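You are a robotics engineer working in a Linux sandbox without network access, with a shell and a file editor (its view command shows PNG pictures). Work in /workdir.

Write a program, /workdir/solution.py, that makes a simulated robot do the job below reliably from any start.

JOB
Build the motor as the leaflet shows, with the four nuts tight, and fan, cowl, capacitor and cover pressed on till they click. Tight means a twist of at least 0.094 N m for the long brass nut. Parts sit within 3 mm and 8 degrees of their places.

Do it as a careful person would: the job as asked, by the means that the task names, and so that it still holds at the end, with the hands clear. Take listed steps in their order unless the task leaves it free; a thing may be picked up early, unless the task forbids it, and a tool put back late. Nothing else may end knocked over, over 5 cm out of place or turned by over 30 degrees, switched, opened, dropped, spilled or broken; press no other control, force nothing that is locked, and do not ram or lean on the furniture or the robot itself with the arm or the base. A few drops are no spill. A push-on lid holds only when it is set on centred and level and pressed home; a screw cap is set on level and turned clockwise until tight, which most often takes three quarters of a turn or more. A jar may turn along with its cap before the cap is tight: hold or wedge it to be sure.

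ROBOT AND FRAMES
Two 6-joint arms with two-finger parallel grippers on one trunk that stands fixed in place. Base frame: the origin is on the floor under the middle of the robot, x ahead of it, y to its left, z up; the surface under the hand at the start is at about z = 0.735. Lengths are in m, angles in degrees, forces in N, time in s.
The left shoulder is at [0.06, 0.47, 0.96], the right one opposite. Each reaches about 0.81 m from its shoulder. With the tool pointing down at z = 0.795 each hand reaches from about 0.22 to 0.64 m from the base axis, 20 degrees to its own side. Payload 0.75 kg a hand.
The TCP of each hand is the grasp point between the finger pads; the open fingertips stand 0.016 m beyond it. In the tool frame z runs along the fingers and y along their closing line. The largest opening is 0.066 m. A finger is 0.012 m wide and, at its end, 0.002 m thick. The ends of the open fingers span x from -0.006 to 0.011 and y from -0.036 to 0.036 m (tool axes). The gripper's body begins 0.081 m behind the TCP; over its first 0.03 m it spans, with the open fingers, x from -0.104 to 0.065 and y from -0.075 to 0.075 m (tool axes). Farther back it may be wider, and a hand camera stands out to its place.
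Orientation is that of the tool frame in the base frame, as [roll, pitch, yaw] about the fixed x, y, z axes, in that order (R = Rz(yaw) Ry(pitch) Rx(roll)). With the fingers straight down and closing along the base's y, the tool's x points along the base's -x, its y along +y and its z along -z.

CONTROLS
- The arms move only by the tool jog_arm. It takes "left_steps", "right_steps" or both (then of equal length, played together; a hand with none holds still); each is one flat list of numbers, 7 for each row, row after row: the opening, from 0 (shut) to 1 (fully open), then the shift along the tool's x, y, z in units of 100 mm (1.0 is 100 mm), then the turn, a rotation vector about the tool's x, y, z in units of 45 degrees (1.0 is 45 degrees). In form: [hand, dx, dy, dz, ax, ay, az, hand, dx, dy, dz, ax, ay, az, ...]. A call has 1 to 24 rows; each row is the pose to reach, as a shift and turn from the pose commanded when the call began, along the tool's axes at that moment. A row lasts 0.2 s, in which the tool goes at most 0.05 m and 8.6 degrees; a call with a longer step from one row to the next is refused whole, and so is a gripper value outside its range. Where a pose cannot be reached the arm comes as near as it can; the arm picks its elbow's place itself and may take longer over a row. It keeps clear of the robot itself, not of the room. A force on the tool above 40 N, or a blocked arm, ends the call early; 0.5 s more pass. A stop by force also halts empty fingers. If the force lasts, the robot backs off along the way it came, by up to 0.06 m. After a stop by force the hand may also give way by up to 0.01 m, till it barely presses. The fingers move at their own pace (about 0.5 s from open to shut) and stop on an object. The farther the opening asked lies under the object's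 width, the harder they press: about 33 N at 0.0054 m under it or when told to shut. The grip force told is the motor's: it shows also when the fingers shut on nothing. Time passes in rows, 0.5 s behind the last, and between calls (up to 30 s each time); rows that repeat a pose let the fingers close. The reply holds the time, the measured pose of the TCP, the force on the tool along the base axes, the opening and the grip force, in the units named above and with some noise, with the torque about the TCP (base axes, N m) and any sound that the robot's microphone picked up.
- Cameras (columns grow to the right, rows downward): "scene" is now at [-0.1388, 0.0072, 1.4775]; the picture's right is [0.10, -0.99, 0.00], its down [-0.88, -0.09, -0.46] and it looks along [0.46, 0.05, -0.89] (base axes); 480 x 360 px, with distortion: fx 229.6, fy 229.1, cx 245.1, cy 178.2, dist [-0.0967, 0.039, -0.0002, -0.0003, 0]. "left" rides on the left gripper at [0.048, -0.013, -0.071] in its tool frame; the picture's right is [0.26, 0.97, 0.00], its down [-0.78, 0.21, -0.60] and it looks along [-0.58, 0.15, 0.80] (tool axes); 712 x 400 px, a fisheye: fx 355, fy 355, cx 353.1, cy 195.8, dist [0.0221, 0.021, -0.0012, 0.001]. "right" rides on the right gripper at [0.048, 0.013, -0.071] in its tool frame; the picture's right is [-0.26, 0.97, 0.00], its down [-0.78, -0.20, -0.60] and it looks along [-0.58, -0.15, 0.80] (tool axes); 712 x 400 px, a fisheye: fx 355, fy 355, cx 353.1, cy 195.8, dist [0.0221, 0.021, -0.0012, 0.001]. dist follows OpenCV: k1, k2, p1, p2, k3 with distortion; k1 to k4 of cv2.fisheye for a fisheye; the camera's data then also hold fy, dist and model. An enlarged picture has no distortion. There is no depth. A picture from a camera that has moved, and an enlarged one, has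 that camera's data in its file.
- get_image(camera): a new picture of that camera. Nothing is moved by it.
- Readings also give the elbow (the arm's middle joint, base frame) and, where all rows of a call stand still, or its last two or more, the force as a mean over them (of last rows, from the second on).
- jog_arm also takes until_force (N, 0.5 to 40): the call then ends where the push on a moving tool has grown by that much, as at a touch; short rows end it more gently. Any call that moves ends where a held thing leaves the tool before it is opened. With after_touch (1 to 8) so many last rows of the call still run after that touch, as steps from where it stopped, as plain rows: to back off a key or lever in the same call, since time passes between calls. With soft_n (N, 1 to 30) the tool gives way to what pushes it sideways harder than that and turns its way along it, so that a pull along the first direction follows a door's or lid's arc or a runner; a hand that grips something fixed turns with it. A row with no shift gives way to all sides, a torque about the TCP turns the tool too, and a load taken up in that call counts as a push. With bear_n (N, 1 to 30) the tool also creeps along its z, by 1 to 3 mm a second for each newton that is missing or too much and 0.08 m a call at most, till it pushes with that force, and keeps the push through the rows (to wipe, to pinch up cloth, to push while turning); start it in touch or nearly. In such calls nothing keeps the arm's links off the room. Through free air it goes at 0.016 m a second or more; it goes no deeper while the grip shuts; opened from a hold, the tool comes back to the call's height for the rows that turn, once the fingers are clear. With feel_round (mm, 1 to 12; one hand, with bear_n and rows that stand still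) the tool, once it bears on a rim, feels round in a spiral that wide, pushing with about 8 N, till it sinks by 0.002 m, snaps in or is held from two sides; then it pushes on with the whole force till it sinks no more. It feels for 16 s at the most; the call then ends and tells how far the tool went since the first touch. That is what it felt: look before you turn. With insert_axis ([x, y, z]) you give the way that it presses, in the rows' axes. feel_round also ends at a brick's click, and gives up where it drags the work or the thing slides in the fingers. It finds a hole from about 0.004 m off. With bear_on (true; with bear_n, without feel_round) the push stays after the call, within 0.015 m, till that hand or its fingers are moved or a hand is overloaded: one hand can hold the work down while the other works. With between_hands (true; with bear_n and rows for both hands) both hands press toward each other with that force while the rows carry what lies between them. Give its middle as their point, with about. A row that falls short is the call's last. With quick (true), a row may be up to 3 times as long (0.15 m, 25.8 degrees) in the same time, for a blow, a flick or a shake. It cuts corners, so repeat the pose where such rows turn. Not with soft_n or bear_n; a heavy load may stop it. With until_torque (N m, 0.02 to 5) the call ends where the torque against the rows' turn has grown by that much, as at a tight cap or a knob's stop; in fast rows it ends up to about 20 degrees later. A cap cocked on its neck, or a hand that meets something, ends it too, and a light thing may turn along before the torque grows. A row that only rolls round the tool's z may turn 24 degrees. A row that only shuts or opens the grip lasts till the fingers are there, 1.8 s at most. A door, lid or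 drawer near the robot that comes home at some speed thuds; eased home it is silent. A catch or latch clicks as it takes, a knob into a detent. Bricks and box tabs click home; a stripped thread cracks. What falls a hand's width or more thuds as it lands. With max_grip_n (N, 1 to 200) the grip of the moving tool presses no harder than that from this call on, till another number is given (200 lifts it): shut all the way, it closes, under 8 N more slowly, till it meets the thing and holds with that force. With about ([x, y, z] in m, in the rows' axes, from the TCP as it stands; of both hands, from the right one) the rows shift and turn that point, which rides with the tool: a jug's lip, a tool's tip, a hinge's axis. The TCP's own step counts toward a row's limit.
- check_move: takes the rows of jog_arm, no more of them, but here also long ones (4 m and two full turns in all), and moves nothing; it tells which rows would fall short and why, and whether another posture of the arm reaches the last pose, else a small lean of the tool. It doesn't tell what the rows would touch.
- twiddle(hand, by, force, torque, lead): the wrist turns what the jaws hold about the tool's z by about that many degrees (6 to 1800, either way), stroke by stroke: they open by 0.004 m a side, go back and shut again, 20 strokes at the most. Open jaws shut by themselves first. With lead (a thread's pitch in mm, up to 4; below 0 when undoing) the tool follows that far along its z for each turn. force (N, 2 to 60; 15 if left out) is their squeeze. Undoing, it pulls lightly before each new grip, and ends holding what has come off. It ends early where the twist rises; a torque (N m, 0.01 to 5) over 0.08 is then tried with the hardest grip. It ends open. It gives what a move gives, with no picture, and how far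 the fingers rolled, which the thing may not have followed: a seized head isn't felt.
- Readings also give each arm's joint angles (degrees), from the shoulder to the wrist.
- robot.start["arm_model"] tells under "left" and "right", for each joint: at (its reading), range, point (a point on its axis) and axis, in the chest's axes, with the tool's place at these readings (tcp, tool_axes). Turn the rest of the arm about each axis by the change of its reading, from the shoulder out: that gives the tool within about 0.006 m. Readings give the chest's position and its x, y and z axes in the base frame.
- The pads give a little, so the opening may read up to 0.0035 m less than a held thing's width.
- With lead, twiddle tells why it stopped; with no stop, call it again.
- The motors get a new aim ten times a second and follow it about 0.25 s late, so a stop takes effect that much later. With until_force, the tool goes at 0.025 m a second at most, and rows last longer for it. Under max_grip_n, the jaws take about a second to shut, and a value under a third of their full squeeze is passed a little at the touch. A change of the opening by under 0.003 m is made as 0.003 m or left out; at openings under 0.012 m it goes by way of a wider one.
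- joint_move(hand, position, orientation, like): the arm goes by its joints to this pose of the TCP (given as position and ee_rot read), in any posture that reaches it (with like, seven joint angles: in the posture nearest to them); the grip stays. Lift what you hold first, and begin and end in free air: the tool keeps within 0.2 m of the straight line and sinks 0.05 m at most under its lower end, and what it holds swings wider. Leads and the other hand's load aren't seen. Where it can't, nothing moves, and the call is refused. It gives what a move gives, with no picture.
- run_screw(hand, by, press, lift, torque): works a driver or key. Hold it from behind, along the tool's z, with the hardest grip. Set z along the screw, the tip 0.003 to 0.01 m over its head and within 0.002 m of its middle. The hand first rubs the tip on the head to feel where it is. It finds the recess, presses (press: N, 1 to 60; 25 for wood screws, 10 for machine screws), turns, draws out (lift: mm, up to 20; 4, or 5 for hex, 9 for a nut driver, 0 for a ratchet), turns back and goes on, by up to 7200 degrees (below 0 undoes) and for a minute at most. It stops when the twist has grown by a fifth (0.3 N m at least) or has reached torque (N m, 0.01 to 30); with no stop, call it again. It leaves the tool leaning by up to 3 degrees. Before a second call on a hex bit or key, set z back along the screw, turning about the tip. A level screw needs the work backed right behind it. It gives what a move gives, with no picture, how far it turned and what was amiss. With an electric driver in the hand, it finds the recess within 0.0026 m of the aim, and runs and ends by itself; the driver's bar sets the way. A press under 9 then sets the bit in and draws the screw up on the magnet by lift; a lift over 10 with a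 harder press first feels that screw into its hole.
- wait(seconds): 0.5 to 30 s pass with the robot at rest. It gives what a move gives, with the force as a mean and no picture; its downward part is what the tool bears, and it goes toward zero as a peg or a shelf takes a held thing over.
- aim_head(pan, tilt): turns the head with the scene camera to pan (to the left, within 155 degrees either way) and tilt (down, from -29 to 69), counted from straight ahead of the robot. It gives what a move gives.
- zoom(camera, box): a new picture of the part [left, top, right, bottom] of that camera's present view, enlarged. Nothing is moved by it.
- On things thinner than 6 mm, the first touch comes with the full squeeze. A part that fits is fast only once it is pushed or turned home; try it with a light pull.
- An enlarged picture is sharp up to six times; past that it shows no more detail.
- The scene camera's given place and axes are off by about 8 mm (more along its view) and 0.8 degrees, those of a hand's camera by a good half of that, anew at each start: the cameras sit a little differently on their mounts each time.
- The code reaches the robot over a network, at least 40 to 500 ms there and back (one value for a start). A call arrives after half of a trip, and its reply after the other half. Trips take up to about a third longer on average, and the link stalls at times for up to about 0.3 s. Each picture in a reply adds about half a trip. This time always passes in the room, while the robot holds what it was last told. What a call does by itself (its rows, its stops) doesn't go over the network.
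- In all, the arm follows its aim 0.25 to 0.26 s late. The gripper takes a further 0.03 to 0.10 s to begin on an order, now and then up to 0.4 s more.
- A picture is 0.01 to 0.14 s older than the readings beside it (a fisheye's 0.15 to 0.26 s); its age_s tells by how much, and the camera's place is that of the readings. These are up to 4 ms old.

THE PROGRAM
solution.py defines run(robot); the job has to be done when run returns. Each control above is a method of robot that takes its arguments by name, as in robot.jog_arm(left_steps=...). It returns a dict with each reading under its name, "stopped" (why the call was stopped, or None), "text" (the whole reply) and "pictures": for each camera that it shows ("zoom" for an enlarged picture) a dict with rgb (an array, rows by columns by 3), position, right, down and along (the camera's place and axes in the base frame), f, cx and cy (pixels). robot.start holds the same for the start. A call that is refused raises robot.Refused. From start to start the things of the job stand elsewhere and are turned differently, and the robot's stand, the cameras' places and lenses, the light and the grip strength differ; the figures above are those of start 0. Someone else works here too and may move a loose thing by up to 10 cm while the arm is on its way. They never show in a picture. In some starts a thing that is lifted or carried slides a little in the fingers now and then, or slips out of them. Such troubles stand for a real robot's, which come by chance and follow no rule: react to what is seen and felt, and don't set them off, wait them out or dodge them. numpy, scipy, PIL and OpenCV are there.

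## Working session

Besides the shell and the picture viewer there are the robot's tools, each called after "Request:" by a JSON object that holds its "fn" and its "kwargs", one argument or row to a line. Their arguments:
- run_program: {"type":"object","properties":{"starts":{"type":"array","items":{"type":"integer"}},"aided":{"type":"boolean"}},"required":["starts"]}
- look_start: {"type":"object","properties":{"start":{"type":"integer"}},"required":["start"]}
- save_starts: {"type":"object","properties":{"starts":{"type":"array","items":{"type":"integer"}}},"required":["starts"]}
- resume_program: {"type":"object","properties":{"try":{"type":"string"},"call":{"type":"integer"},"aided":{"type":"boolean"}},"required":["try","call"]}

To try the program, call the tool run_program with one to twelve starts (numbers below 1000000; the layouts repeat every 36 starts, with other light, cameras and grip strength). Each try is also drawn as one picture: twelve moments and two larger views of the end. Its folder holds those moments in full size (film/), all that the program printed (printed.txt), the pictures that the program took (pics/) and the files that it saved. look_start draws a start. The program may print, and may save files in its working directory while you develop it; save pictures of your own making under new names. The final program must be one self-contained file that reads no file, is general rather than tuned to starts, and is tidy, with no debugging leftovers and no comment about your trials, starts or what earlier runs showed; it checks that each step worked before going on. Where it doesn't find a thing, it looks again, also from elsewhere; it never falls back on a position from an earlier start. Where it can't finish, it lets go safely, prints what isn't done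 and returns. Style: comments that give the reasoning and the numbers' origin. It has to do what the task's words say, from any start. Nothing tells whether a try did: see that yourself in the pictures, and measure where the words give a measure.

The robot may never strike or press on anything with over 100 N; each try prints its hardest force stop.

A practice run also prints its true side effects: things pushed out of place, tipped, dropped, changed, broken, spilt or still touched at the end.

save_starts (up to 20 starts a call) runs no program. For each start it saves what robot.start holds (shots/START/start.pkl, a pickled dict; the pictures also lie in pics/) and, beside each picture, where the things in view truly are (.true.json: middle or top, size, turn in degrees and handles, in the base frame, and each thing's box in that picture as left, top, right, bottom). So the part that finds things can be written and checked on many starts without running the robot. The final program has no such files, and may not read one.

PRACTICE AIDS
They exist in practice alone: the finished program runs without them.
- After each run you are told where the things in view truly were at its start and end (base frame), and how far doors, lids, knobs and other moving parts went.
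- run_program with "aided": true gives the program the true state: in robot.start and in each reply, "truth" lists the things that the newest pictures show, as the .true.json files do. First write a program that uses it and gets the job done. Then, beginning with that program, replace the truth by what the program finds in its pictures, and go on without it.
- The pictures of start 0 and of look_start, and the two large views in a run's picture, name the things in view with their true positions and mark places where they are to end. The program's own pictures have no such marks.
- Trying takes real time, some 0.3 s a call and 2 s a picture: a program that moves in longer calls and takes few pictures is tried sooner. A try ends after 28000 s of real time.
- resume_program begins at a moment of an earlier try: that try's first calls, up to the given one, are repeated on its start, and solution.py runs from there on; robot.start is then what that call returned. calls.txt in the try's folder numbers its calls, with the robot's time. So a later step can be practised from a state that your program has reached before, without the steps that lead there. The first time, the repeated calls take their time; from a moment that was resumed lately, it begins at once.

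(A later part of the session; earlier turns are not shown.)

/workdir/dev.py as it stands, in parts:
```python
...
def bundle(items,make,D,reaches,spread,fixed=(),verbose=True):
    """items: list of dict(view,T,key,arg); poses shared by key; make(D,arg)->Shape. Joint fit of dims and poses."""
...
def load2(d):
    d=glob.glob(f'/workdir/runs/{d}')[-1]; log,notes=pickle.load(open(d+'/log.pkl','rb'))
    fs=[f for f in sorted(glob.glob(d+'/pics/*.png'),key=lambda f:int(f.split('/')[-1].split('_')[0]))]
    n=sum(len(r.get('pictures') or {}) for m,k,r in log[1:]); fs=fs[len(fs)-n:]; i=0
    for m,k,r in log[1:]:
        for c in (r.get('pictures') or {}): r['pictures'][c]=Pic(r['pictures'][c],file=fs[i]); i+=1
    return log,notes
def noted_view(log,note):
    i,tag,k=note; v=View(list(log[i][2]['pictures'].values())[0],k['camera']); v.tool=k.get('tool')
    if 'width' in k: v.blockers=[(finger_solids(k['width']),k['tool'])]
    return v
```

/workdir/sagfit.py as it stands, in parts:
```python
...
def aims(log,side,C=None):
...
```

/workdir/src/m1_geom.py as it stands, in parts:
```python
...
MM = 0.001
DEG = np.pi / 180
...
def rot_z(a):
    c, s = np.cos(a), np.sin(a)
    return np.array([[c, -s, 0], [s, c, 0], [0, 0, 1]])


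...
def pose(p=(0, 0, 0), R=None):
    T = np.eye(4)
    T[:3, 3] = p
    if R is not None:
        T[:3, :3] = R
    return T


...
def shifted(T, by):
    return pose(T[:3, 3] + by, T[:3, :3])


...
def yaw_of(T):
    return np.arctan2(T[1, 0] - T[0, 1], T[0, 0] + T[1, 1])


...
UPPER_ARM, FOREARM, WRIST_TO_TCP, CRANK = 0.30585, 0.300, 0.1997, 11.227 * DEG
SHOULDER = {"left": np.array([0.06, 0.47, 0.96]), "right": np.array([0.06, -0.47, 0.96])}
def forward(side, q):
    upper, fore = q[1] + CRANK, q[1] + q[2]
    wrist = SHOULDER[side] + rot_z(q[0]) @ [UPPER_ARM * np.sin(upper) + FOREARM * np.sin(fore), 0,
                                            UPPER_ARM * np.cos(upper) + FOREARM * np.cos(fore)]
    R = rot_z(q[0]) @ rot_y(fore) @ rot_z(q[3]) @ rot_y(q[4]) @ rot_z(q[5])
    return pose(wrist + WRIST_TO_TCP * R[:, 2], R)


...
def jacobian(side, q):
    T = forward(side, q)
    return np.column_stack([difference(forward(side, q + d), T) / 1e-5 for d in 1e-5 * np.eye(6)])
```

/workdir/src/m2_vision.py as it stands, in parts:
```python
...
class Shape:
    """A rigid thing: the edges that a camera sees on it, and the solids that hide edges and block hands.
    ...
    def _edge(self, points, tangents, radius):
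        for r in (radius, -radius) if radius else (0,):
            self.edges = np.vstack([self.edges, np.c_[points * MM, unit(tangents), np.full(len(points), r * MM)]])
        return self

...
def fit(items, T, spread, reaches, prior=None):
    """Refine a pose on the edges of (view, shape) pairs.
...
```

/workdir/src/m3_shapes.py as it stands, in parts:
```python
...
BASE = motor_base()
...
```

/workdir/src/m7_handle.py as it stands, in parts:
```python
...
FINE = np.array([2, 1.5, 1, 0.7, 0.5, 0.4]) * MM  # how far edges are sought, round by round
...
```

View /workdir/tmp/m.png

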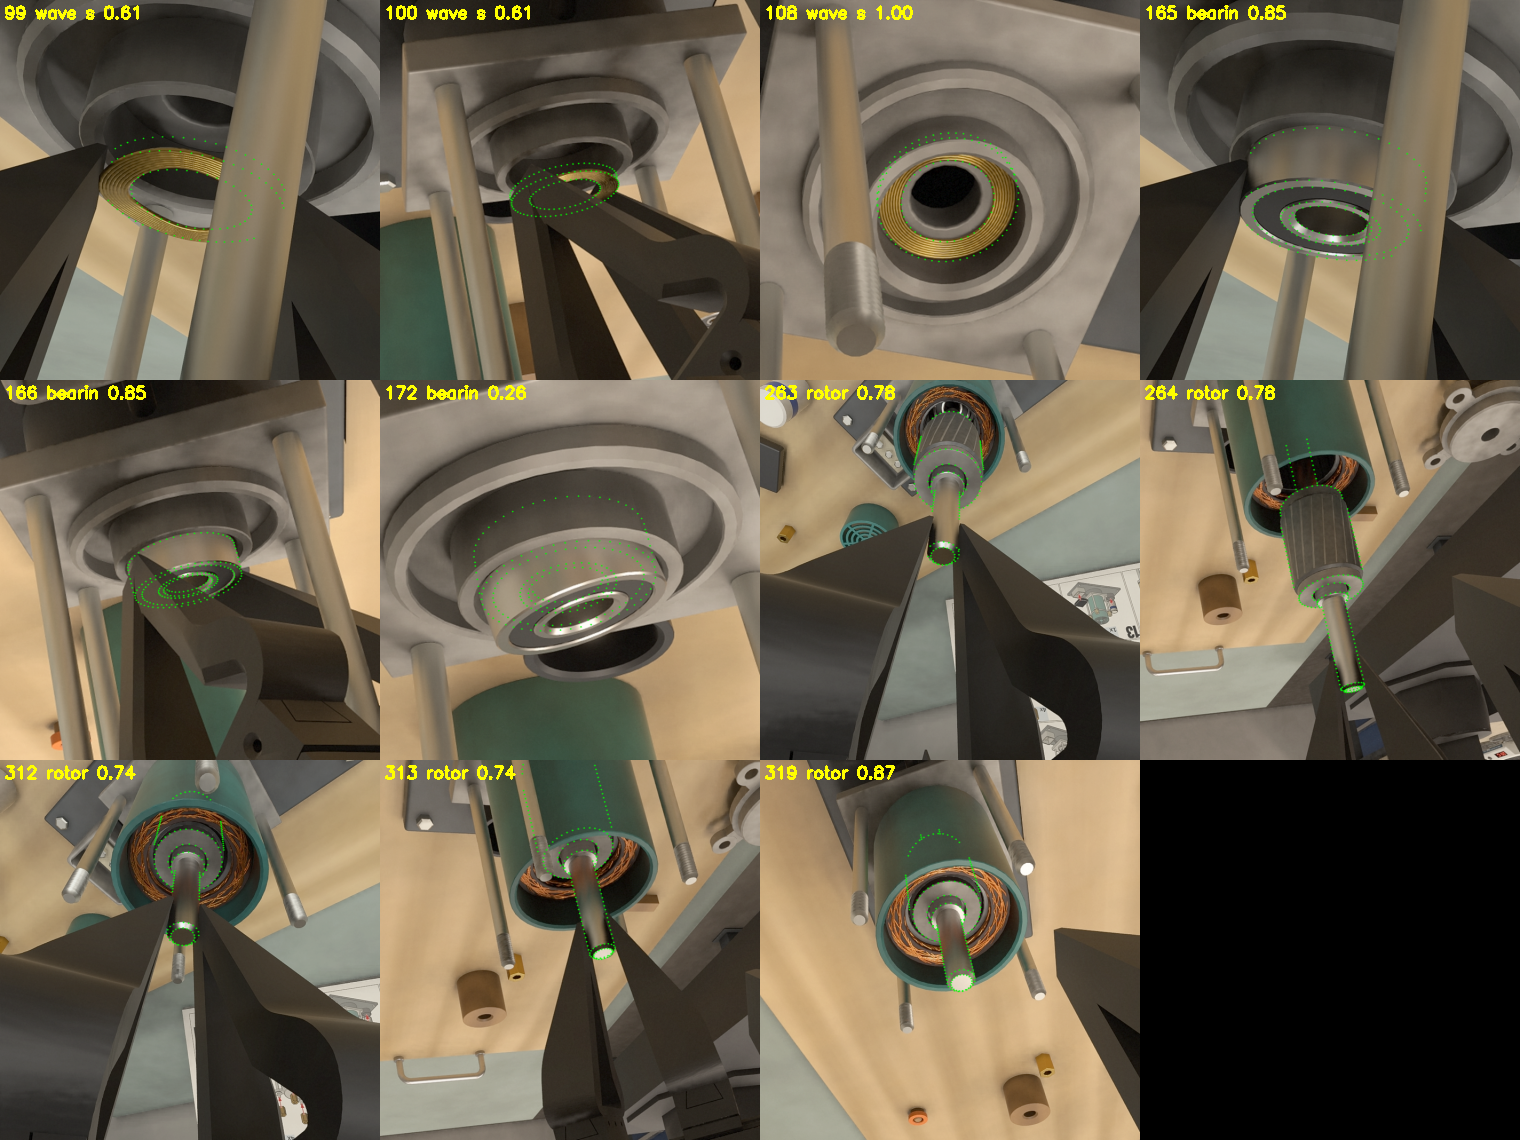

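```bash
cd /workdir && python3 - <<'E'
from sagfit import *
rows=[]
for d in ('010_start0','010_start4','012_start7','012_start4','009_start15'):
    log,notes=load2(d)
    for side in SHOULDER:
        for i,(a,q,row,r) in aims(log,side).items():
            if a is None or q is None: continue
            J=jacobian(side,q); T=forward(side,q); tau=J.T@np.r_[r[side+'_contact_force'],r[side+'_ft_torque']]
            rows.append((q-a,tau,np.sin(q[1]+CRANK),np.sin(q[1]+q[2]),-np.cross(J[3:].T,T[:3,2])[:,2],-np.cross(J[3:].T,T[:3,0])[:,2]))
for j in range(6):
    X=np.array([[r[1][j],r[2]*(j==1),r[3]*(j in(1,2)),r[4][j],r[5][j]] for r in rows]); Y=np.array([r[0][j] for r in rows])/DEG
    c=least_squares(lambda c:np.r_[X@c-Y,.01*c],np.zeros(5),loss='soft_l1',f_scale=.2).x
    print(j,'k %.0f'%(1/(c[0]*DEG)),c[1:],'sd lead %.2f res %.2f tau sd %.2f max %.1f'%(Y.std(),1.48*np.median(abs(X@c-Y)),X[:,0].std(),abs(X[:,0]).max()))
# spring wave
items=[]
for run,groups in (('010_start4',((49,),(88,89),(72,73),(122,))),('010_start0',((49,),(73,74),(96,97),(108,)))):
    log,notes=load2(run)
    for g in groups:
        m=[n for n in notes if n[1]=='measure' and n[0]==g[-1]][0]
        for i,c in zip(g,m[2]['cameras']):
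            v=noted_view(log,[n for n in notes if n[1]=='view' and n[0]==i][0]); v.camera=c; v.blockers.append((BASE,np.eye(4))); items.append(dict(view=v,T=m[2]['T'],key=(run,g)))
def wave(D,n):
    s=Shape(); a=np.linspace(0,2*np.pi,60,endpoint=False)
    for r,A in ((D['ro'],D['A']),(D['ri'],D['Ai'])): s._edge(np.c_[r*np.cos(a),r*np.sin(a),1+A*np.cos(n*a)],np.c_[-r*np.sin(a),r*np.cos(a),-A*n*np.sin(n*a)],0)
    return s
for n in (3,4):
    D=dict(ro=12.9,ri=8.5,A=.7,Ai=.7); sh=wave(D,n); its=[]
    for key in dict.fromkeys(i['key'] for i in items):
        I=[i for i in items if i['key']==key]
        best=max((fit([(i['view'],sh) for i in I],shifted(I[0]['T'],[0,0,.0008])@pose(R=rot_z(y)),np.array([.001,.001,.001,.02,.02,.2]),FINE) for y in np.linspace(0,2*np.pi/n,8,endpoint=False)),key=lambda x:x[1])
        print(n,key,round(best[1],2),best[0][:3,3]/MM,round(yaw_of(best[0])/DEG),end='; '); its+=[dict(i,T=best[0],arg=n) for i in I]
    print(); bundle(its,wave,D,np.array([1,.7,.5,.4])*MM,np.array([.001,.001,.001,.03,.03,.2]))
E
```

```text
0 k 192 [0. 0. 0. 0.] sd lead 0.26 res 0.29 tau sd 0.36 max 1.3
1 k 269 [ 0.12  0.65 -0.19 -0.13] sd lead 0.78 res 0.37 tau sd 1.34 max 10.1
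2 k 180 [-0.    0.48  0.29  0.03] sd lead 0.53 res 0.30 tau sd 1.04 max 3.8
3 k -540 [-0.    0.    0.68 -0.02] sd lead 0.30 res 0.17 tau sd 0.12 max 0.5
4 k -1168 [ 0.    0.    0.38 -0.04] sd lead 0.31 res 0.25 tau sd 0.75 max 2.2
5 k 13 [0.   0.   0.   0.35] sd lead 0.35 res 0.24 tau sd 0.03 max 0.1
3 ('010_start4', (49,)) 0.75 [-124.45  159.88    7.94] 56; 3 ('010_start4', (88, 89)) 0.69 [-0.26  0.02 56.88] 177; 3 ('010_start4', (72, 73)) 0.71 [ 0.01 -1.5  74.01] -176; 3 ('010_start4', (122,)) 0.92 [-0.27 -0.2  41.98] -133; 3 ('010_start0', (49,)) 0.78 [-123.98  159.52    8.1 ] 53; 3 ('010_start0', (73, 74)) 0.57 [ 1.6   1.87 74.72] -60; 3 ('010_start0', (96, 97)) 0.54 [ 1.06  1.36 56.35] -55; 3 ('010_start0', (108,)) 1.0 [-0.14 -0.05 42.78] -48; 
med res mm 0.052497319641535416 {'ro': '12.68~0.06', 'ri': '8.58~0.04', 'A': '0.47~0.06', 'Ai': '0.40~0.05'}
4 ('010_start4', (49,)) 0.69 [-124.05  159.87    8.02] 59; 4 ('010_start4', (88, 89)) 0.57 [-0.21 -0.07 56.92] 124; 4 ('010_start4', (72, 73)) 0.55 [ 0.02 -1.5  74.07] 130; 4 ('010_start4', (122,)) 0.91 [-0.11  0.25 42.42] 144; 4 ('010_start0', (49,)) 0.64 [-124.7   159.65    7.63] -5; 4 ('010_start0', (73, 74)) 0.45 [ 1.18  2.   74.57] -67; 4 ('010_start0', (96, 97)) 0.52 [ 0.85  1.39 56.1 ] -73; 4 ('010_start0', (108,)) 0.93 [-0.36 -0.07 42.72] -115; 
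med res mm 0.06974430900613506 {'ro': '12.72~0.06', 'ri': '8.53~0.04', 'A': '0.32~0.06', 'Ai': '0.27~0.05'}
```

```bash
cd /workdir; ls; wc -l src/*.py *.py
```

```text
an1.py
an10.py
an11.py
an2.py
an3.py
an4.py
an5.py
an6.py
an7.py
an8.py
an9.py
ba0.py
ba1.py
base1.py
build.py
dev.py
devlog.py
ef.py
exp1.py
exp2.py
exp3.py
exp4.py
exp5.py
exp6.py
exp7.py
fing.py
kerr.py
kfit.py
kfit2.py
kin.py
lib0.py
mont.py
parts1.py
pics
plant.py
prof.py
runs
sagfit.py
setup0.py
shots
showv.py
solution.py
src
st2.py
start0
stiff.py
tmp
   126 src/m1_geom.py
   283 src/m2_vision.py
   155 src/m3_shapes.py
   257 src/m4_arm.py
   296 src/m5_plan.py
    41 src/m6_bench.py
   144 src/m7_handle.py
    17 an1.py
     5 an10.py
    20 an11.py
    11 an2.py
    12 an3.py
    16 an4.py
     9 an5.py
    10 an6.py
    15 an7.py
    11 an8.py
     6 an9.py
    31 ba0.py
    50 ba1.py
    46 base1.py
    15 build.py
    58 dev.py
    39 devlog.py
    58 ef.py
    45 exp1.py
    29 exp2.py
    29 exp3.py
    32 exp4.py
    16 exp5.py
    36 exp6.py
    24 exp7.py
    35 fing.py
    10 kerr.py
    44 kfit.py
     5 kfit2.py
   119 kin.py
    25 lib0.py
    17 mont.py
    42 parts1.py
    24 plant.py
    28 prof.py
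    33 sagfit.py
    12 setup0.py
    15 showv.py
  1383 solution.py
     7 st2.py
    22 stiff.py
  3763 total
```

```bash
cd /workdir; cat src/m1_geom.py src/m2_vision.py
```

```text
import itertools

import cv2
import numpy as np
from scipy.spatial.transform import Rotation

MM = 0.001
DEG = np.pi / 180
UP = np.array([0.0, 0.0, 1.0])


# ---------------------------------------------------------------- poses

def rot_x(a):
    c, s = np.cos(a), np.sin(a)
    return np.array([[1, 0, 0], [0, c, -s], [0, s, c]])


def rot_y(a):
    c, s = np.cos(a), np.sin(a)
    return np.array([[c, 0, s], [0, 1, 0], [-s, 0, c]])


def rot_z(a):
    c, s = np.cos(a), np.sin(a)
    return np.array([[c, -s, 0], [s, c, 0], [0, 0, 1]])


def rot(vector):
    return cv2.Rodrigues(np.asarray(vector, float))[0]


def rot_vector(R):
    return Rotation.from_matrix(R).as_rotvec()


def unit(v):
    v = np.asarray(v, float)
    return v / np.maximum(np.linalg.norm(v, axis=-1, keepdims=True), 1e-12)


def wrap(angle, period=2 * np.pi):
    return (angle + period / 2) % period - period / 2


def pose(p=(0, 0, 0), R=None):
    T = np.eye(4)
    T[:3, 3] = p
    if R is not None:
        T[:3, :3] = R
    return T


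def inverse(T):
    return pose(-T[:3, :3].T @ T[:3, 3], T[:3, :3].T)


def apply(T, points):
    return np.asarray(points, float) @ T[:3, :3].T + T[:3, 3]


def shifted(T, by):
    return pose(T[:3, 3] + by, T[:3, :3])


def nudged(T, step):
    """T shifted by step[:3] and turned about its own origin by step[3:], both in the outer axes."""
    return pose(T[:3, 3] + step[:3], rot(step[3:]) @ T[:3, :3])


def difference(A, B):
    """The step that nudges B into A."""
    return np.r_[A[:3, 3] - B[:3, 3], rot_vector(A[:3, :3] @ B[:3, :3].T)]


def blend(A, B, share):
    return nudged(A, share * difference(B, A))


def tilt_of(T):
    return np.arccos(np.clip(T[2, 2], -1, 1))


def yaw_of(T):
    return np.arctan2(T[1, 0] - T[0, 1], T[0, 0] + T[1, 1])


def tool_axes(heading, lean, over=False):
    """The tool leaning from straight down toward `heading`, its closing line level.

    With `over` it is rolled by half a turn, so that the hand camera looks from above.
    """
    return rot_z(heading) @ rot_y(np.pi - lean) @ rot_z(np.pi * over)


# ---------------------------------------------------------------- the arm's kinematics
# Lengths as robot.start["arm_model"] gives them. The upper arm has a sideways offset, hence CRANK.

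UPPER_ARM, FOREARM, WRIST_TO_TCP, CRANK = 0.30585, 0.300, 0.1997, 11.227 * DEG
SHOULDER = {"left": np.array([0.06, 0.47, 0.96]), "right": np.array([0.06, -0.47, 0.96])}


def forward(side, q):
    upper, fore = q[1] + CRANK, q[1] + q[2]
    wrist = SHOULDER[side] + rot_z(q[0]) @ [UPPER_ARM * np.sin(upper) + FOREARM * np.sin(fore), 0,
                                            UPPER_ARM * np.cos(upper) + FOREARM * np.cos(fore)]
    R = rot_z(q[0]) @ rot_y(fore) @ rot_z(q[3]) @ rot_y(q[4]) @ rot_z(q[5])
    return pose(wrist + WRIST_TO_TCP * R[:, 2], R)


def joints_for(side, T):
    """The elbow-up joint angles for a tool pose, or None where the arm is too short."""
    w = T[:3, 3] - WRIST_TO_TCP * T[:3, 2] - SHOULDER[side]
    c = (w @ w - UPPER_ARM ** 2 - FOREARM ** 2) / (2 * UPPER_ARM * FOREARM)
    if abs(c) >= 1:
        return None
    bend, waist = np.arccos(c), np.arctan2(w[1], w[0])
    upper = np.arctan2(np.hypot(w[0], w[1]), w[2]) - np.arctan2(FOREARM * np.sin(bend), UPPER_ARM + FOREARM * c)
    M = (rot_z(waist) @ rot_y(upper + bend)).T @ T[:3, :3]
    return np.array([waist, upper - CRANK, bend + CRANK, np.arctan2(M[1, 2], M[0, 2]),
                     np.arccos(np.clip(M[2, 2], -1, 1)), np.arctan2(M[2, 1], -M[2, 0])])


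def jacobian(side, q):
    T = forward(side, q)
    return np.column_stack([difference(forward(side, q + d), T) / 1e-5 for d in 1e-5 * np.eye(6)])
# ---------------------------------------------------------------- models of solid things

class Shape:
    """A rigid thing: the edges that a camera sees on it, and the solids that hide edges and block hands.

    All sizes are given in mm. An edge with a radius is a rounded one or a cylinder's wall: it shows
    where the line of sight grazes it.
    """

    def __init__(self):
        self.edges = np.zeros((0, 7))  # point, tangent, signed radius
        self.tubes, self.hulls = [], []

    def _edge(self, points, tangents, radius):
        for r in (radius, -radius) if radius else (0,):
            self.edges = np.vstack([self.edges, np.c_[points * MM, unit(tangents), np.full(len(points), r * MM)]])
        return self

    def line(self, a, b, count=10, radius=0):
        a, b = np.array(a, float), np.array(b, float)
        share = (np.arange(count)[:, None] + 0.75) / (count + 0.5)
        return self._edge(a + share * (b - a), np.tile(b - a, (count, 1)), radius)

    def loop(self, corners, count=10, radius=0):
        for a, b in zip(corners, np.roll(corners, 1, axis=0)):
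            self.line(a, b, count, radius)
        return self

    def ring(self, r, z, at=(0, 0), count=40, radius=0):
        a = (np.arange(count) + 0.3) * 2 * np.pi / count
        points = np.c_[at[0] + r * np.cos(a), at[1] + r * np.sin(a), np.full(count, z)]
        return self._edge(points, np.c_[-np.sin(a), np.cos(a), 0 * a], radius)

    def wall(self, r, low, high, at=(0, 0), count=10):
        return self.line((*at, low), (*at, high), count, r)

    def tube(self, inner, outer, low, high, at=(0, 0)):
        self.tubes.append(np.array([*at, inner, outer, low, high]) * MM)
        return self

    def prism(self, outline, low, high):
        """A convex solid on a counter-clockwise outline."""
        outline = np.array(outline, float)[:, :2] * MM
        along = np.roll(outline, -1, axis=0) - outline
        normal = unit(np.c_[along[:, 1], -along[:, 0]])
        self.hulls.append(np.vstack([np.c_[normal, 0 * normal[:, 0], (normal * outline).sum(1)],
                                     [0, 0, 1, high * MM], [0, 0, -1, -low * MM]]))
        return self

    def rounded_block(self, hx, hy, low, high, radius, at=(0, 0), count=16):
        for z in (low + radius, high - radius):
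            self.loop(rectangle(hx - radius, hy - radius, z, at), count, radius)
        self.prism(rectangle(hx - radius, hy - radius, 0, at), low, high)
        return self.prism(rectangle(hx, hy, 0, at), low + radius, high - radius)

    def outline(self, eye):
        """The edges' points and tangents as seen from `eye`, both in the shape's own frame."""
        P, T, r = self.edges[:, :3], self.edges[:, 3:6], self.edges[:, 6:]
        out = eye - P
        out -= (out * T).sum(1, keepdims=True) * T
        far = np.maximum(np.linalg.norm(out, axis=1, keepdims=True), np.abs(r) + 1e-6)
        out /= far
        return P + r * r / far * out + r * np.sqrt(1 - (r / far) ** 2) * np.cross(T, out), T

    def hides(self, P, eye, skin):
        """Which points lie behind the solids, each made thinner by `skin`."""
        D = eye - P
        D = np.where(np.abs(D) < 1e-9, 1e-9, D)
        flat = D[:, 0] ** 2 + D[:, 1] ** 2
        hidden = np.zeros(len(P), bool)
        for x, y, inner, outer, low, high in self.tubes:
            ox, oy = P[:, 0] - x, P[:, 1] - y
            mid = -(ox * D[:, 0] + oy * D[:, 1]) / flat
            miss = (ox * ox + oy * oy) / flat - mid * mid
            half = np.sqrt(np.maximum((outer - skin) ** 2 / flat - miss, 0))
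            t0, t1 = (low + skin - P[:, 2]) / D[:, 2], (high - skin - P[:, 2]) / D[:, 2]
            enter = np.maximum(np.maximum(mid - half, np.minimum(t0, t1)), 0)
            leave = np.minimum(np.minimum(mid + half, np.maximum(t0, t1)), 1)
            bore = np.sqrt(np.maximum((inner + skin) ** 2 / flat - miss, 0)) * (inner > 0)
            hidden |= (enter < leave) & ~((mid - bore <= enter) & (leave <= mid + bore))
        for hull in self.hulls:
            speed = D @ hull[:, :3].T
            t = (hull[:, 3] - skin - P @ hull[:, :3].T) / np.where(np.abs(speed) < 1e-12, 1e-12, speed)
            enter = np.where(speed < 0, t, 0).max(1, initial=0)
            hidden |= enter < np.where(speed >= 0, t, 1).min(1, initial=1)
        return hidden

    def distance(self, P, beyond=np.inf):
        """How far points lie outside the solids (a lower bound near the corners of prisms), up to `beyond`."""
        gap = np.full(len(P), beyond)
        if not len(P):
            return gap
        least, most = P.min(0), P.max(0)
        for x, y, inner, outer, low, high in self.tubes:
            if (least < np.array([x + outer, y + outer, high]) + beyond).all() and (most > np.array([x - outer, y - outer, low]) - beyond).all():
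                r = np.hypot(P[:, 0] - x, P[:, 1] - y)
                dr = np.maximum(r - outer, inner - r) if inner else r - outer
                dz = np.maximum(low - P[:, 2], P[:, 2] - high)
                gap = np.minimum(gap, np.where((dr > 0) & (dz > 0), np.hypot(dr, dz), np.maximum(dr, dz)))
        for hull in self.hulls:
            if (np.minimum(hull[:, :3] * least, hull[:, :3] * most).sum(1) - hull[:, 3]).max() < beyond:
                gap = np.minimum(gap, (hull[:, :3] @ P.T - hull[:, 3:]).max(0))
        return gap


def rectangle(hx, hy, z, at=(0, 0)):
    return [(at[0] + sx * hx, at[1] + sy * hy, z) for sx, sy in ((1, 1), (-1, 1), (-1, -1), (1, -1))]


# ---------------------------------------------------------------- pictures

class View:
    """A picture with its lens, the camera's pose as best known, and what is known to block the sight."""

    def __init__(self, picture, camera=None, blockers=()):
        self.rgb = picture["rgb"]
        self.focal = np.array([picture["f"], picture.get("fy", picture["f"])])
        self.centre = np.array([picture["cx"], picture["cy"]])
        self.model, self.dist = picture.get("model"), picture.get("dist")
        self.given = pose(picture["position"], Rotation.from_matrix(
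            np.array([picture["right"], picture["down"], picture["along"]]).T).as_matrix())
        self.camera = self.given if camera is None else camera
        self.blockers = list(blockers)
        # The square root evens out the grain between dark and bright parts.
        self.tone = np.sqrt(self.rgb.astype(np.float32) + 4)
        self._smooth = {}

    def smooth(self, sigma):
        if sigma not in self._smooth:
            self._smooth[sigma] = cv2.GaussianBlur(self.tone, (0, 0), sigma)
        return self._smooth[sigma]

    def project(self, points):
        X = apply(inverse(self.camera), np.atleast_2d(points))
        if self.model == "fisheye":
            r = np.maximum(np.hypot(X[:, 0], X[:, 1]), 1e-12)
            angle = np.arctan2(r, X[:, 2])
            xy = X[:, :2] * (angle * np.polyval([*self.dist[::-1], 1], angle ** 2) / r)[:, None]
        else:
            xy = X[:, :2] / np.maximum(X[:, 2:], 1e-4)
            if self.model:  # the head camera's tangential terms are under a tenth of a pixel
                xy = xy * np.polyval([self.dist[1], self.dist[0], 1], (xy ** 2).sum(1))[:, None]
        return xy * self.focal + self.centre

    def rays(self, pixels):
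        xy = (np.atleast_2d(pixels) - self.centre) / self.focal
        seen = np.maximum(np.linalg.norm(xy, axis=1), 1e-12)
        r = seen
        if self.model:
            terms = [*self.dist[::-1], 1] if self.model == "fisheye" else [self.dist[1], self.dist[0], 1]
            for _ in range(8):
                r = seen / np.polyval(terms, r * r)
        angle = r if self.model == "fisheye" else np.arctan(r)
        return np.c_[xy * (np.sin(angle) / seen)[:, None], np.cos(angle)] @ self.camera[:3, :3].T

    def on_level(self, pixels, z):
        eye, rays = self.camera[:3, 3], self.rays(pixels)
        return eye + rays * ((z - eye[2]) / np.minimum(rays[:, 2], -1e-3))[:, None]

    def pixels_per_metre(self, point):
        X = apply(inverse(self.camera), point)
        return self.focal[0] / (np.linalg.norm(X) if self.model == "fisheye" else max(X[2], 0.02))

    def contains(self, pixels, margin=3):
        height, width = self.rgb.shape[:2]
        return ((pixels >= margin) & (pixels <= [width - 1 - margin, height - 1 - margin])).all(-1)

    def blocked(self, points, skin=-1.0 * MM):
        hidden = np.zeros(len(points), bool)
        for shape, T in self.blockers:
            back = inverse(T)
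            hidden |= shape.hides(apply(back, points), apply(back, self.camera[:3, 3]), skin)
        return hidden

    def outline(self, shape, T):
        """The visible edge points of a shape at T: in space, in the picture, and the normals there."""
        eye = apply(inverse(T), self.camera[:3, 3])
        P, tangent = shape.outline(eye)
        seen = ~shape.hides(P, eye, 0.1 * MM)
        P, tangent = apply(T, P[seen]), tangent[seen] @ T[:3, :3].T
        uv = self.project(P)
        seen = self.contains(uv) & ~self.blocked(P)
        P, uv = P[seen], uv[seen]
        along = unit(self.project(P + 1e-4 * tangent[seen]) - uv)
        return P, uv, np.c_[along[:, 1], -along[:, 0]]

    def edges_near(self, uv, normal, reach):
        """For each point, the offset along its normal (pixels) and the strength of the likeliest edge."""
        steps = np.arange(-reach - 1.5, reach + 1.6, 0.5)
        across = np.c_[-normal[:, 1], normal[:, 0]]
        profile = sum(sample(self.smooth(0.9), (uv + k * across)[:, None] + steps[:, None] * normal[:, None])
                      for k in (-1.5, 0, 1.5)) / 3
        slope, steps = np.linalg.norm(profile[:, 2:] - profile[:, :-2], axis=2), steps[1:-1]
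        middle = slope[:, 1:-1]
        merit = np.where((middle >= slope[:, :-2]) & (middle > slope[:, 2:]),
                         np.sqrt(middle) * np.exp(-(steps[1:-1] / reach) ** 2), 0)
        i, j = np.arange(len(uv)), merit.argmax(1) + 1
        a, b, c = slope[i, j - 1], slope[i, j], slope[i, j + 1]
        offset = steps[j] + 0.25 * np.clip((a - c) / np.minimum(a - 2 * b + c, -1e-6), -1, 1)
        return offset, b * (merit.max(1) > 0)

    def edge_fit(self, uv, normal, sigma):
        """0 to 1 for each point: is there an edge that runs the expected way?"""
        key = ("slopes", sigma)
        if key not in self._smooth:
            gx, gy = (cv2.Sobel(self.smooth(sigma), cv2.CV_32F, k, 1 - k, scale=sigma / 8) for k in (1, 0))
            xx, xy, yy = (gx * gx).sum(2), (gx * gy).sum(2), (gy * gy).sum(2)
            # Doubled angle, as light-to-dark and dark-to-light count alike; 0.2 is a faint but real edge.
            self._smooth[key] = np.dstack([xx - yy, 2 * xy]) / (xx + yy + 0.2 ** 2)[..., None]
        doubled = np.stack([normal[..., 0] ** 2 - normal[..., 1] ** 2, 2 * normal[..., 0] * normal[..., 1]], -1)
        agree = (sample(self._smooth[key], uv, cv2.BORDER_CONSTANT) * doubled).sum(-1)
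        return np.maximum(agree, 0) ** 2


def sample(image, pixels, border=cv2.BORDER_REPLICATE):
    """Bilinear samples at an array of pixel positions of two or three dimensions."""
    grid = np.asarray(pixels, np.float32)
    out = cv2.remap(image, grid if grid.ndim == 3 else grid[None], None, cv2.INTER_LINEAR, borderMode=border)
    return out if grid.ndim == 3 else out[0]


# ---------------------------------------------------------------- fitting models to pictures

def seek(view, shape, guesses, radius, grain, level=True):
    """Slide each guessed pose over the picture, `radius` metres at most; return the best pose and its score.

    The pose found keeps its height if `level`, else its distance from the camera.
    """
    best = (guesses[0], 0.0)
    for T in guesses:
        P, uv, normal = view.outline(shape, T)
        if len(P) < 12:
            continue
        keep = slice(None, None, 1 + len(P) // 250)
        middle = P.mean(0)
        scale = view.pixels_per_metre(middle)
        step = float(np.clip(round(grain * scale), 1, 6))
        ticks = np.arange(-int(radius * scale / step), int(radius * scale / step) + 1) * step
        shifts = np.array([s for s in itertools.product(ticks, ticks) if np.hypot(*s) <= radius * scale])
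        scores = np.concatenate([view.edge_fit(uv[keep] + part[:, None], normal[keep], step).mean(1)
                                 for part in np.array_split(shifts, 1 + len(shifts) // 4000)])
        if scores.max() > best[1]:
            pixel, eye = view.project(middle) + shifts[scores.argmax()], view.camera[:3, 3]
            there = (view.on_level(pixel, middle[2]) if level
                     else eye + view.rays(pixel) * np.linalg.norm(middle - eye))[0]
            best = (shifted(T, there - middle), scores.max())
    return best


def fit(items, T, spread, reaches, prior=None):
    """Refine a pose on the edges of (view, shape) pairs.

    `spread` gives the standard deviations of shift and turn about `prior` (or T); `reaches` how far
    (metres) edges are sought in each round. Returns the pose and the share of edge points that agree.
    """
    prior = T if prior is None else prior
    stiff = np.diag(1 / np.square(spread))
    agree = 0.0
    for reach in reaches:
        rows, misses, trust, slack = [], [], [], []
        for view, shape in items:
            P, uv, normal = view.outline(shape, T)
            if len(P) < 6:
                continue
            scale = view.pixels_per_metre(P.mean(0))
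            offset, strength = view.edges_near(uv, normal, max(reach * scale, 2.0))
            pull = np.column_stack([((view.project(P + d) - uv) * normal).sum(1) / 1e-4 for d in 1e-4 * np.eye(3)])
            rows.append(np.c_[pull, np.cross(P - T[:3, 3], pull)] / scale)
            misses.append(offset / scale)
            trust.append(np.clip((strength - 0.1) / 0.4, 0, 1))
            slack.append(np.full(len(P), max(reach / 3, 0.6 / scale)))
        if not rows:
            return T, 0.0
        J, miss, trust, slack = (np.concatenate(x) for x in (rows, misses, trust, slack))
        step = np.zeros(6)
        for _ in range(4):
            weight = trust / (1 + ((miss - J @ step) / slack) ** 2) ** 2
            # Neighbouring points share the model's errors: all together count as 40 points good to 0.15 mm.
            weight = weight * min(1, 40 / max(weight.sum(), 1e-9)) / np.maximum(0.15 * MM, slack / 3) ** 2
            step = np.linalg.solve(J.T * weight @ J + stiff, J.T @ (weight * miss) - stiff @ difference(T, prior))
        T = nudged(T, step)
        agree = np.mean((np.abs(miss - J @ step) < 1.5 * slack) & (trust > 0.2))
    return T, agree
```

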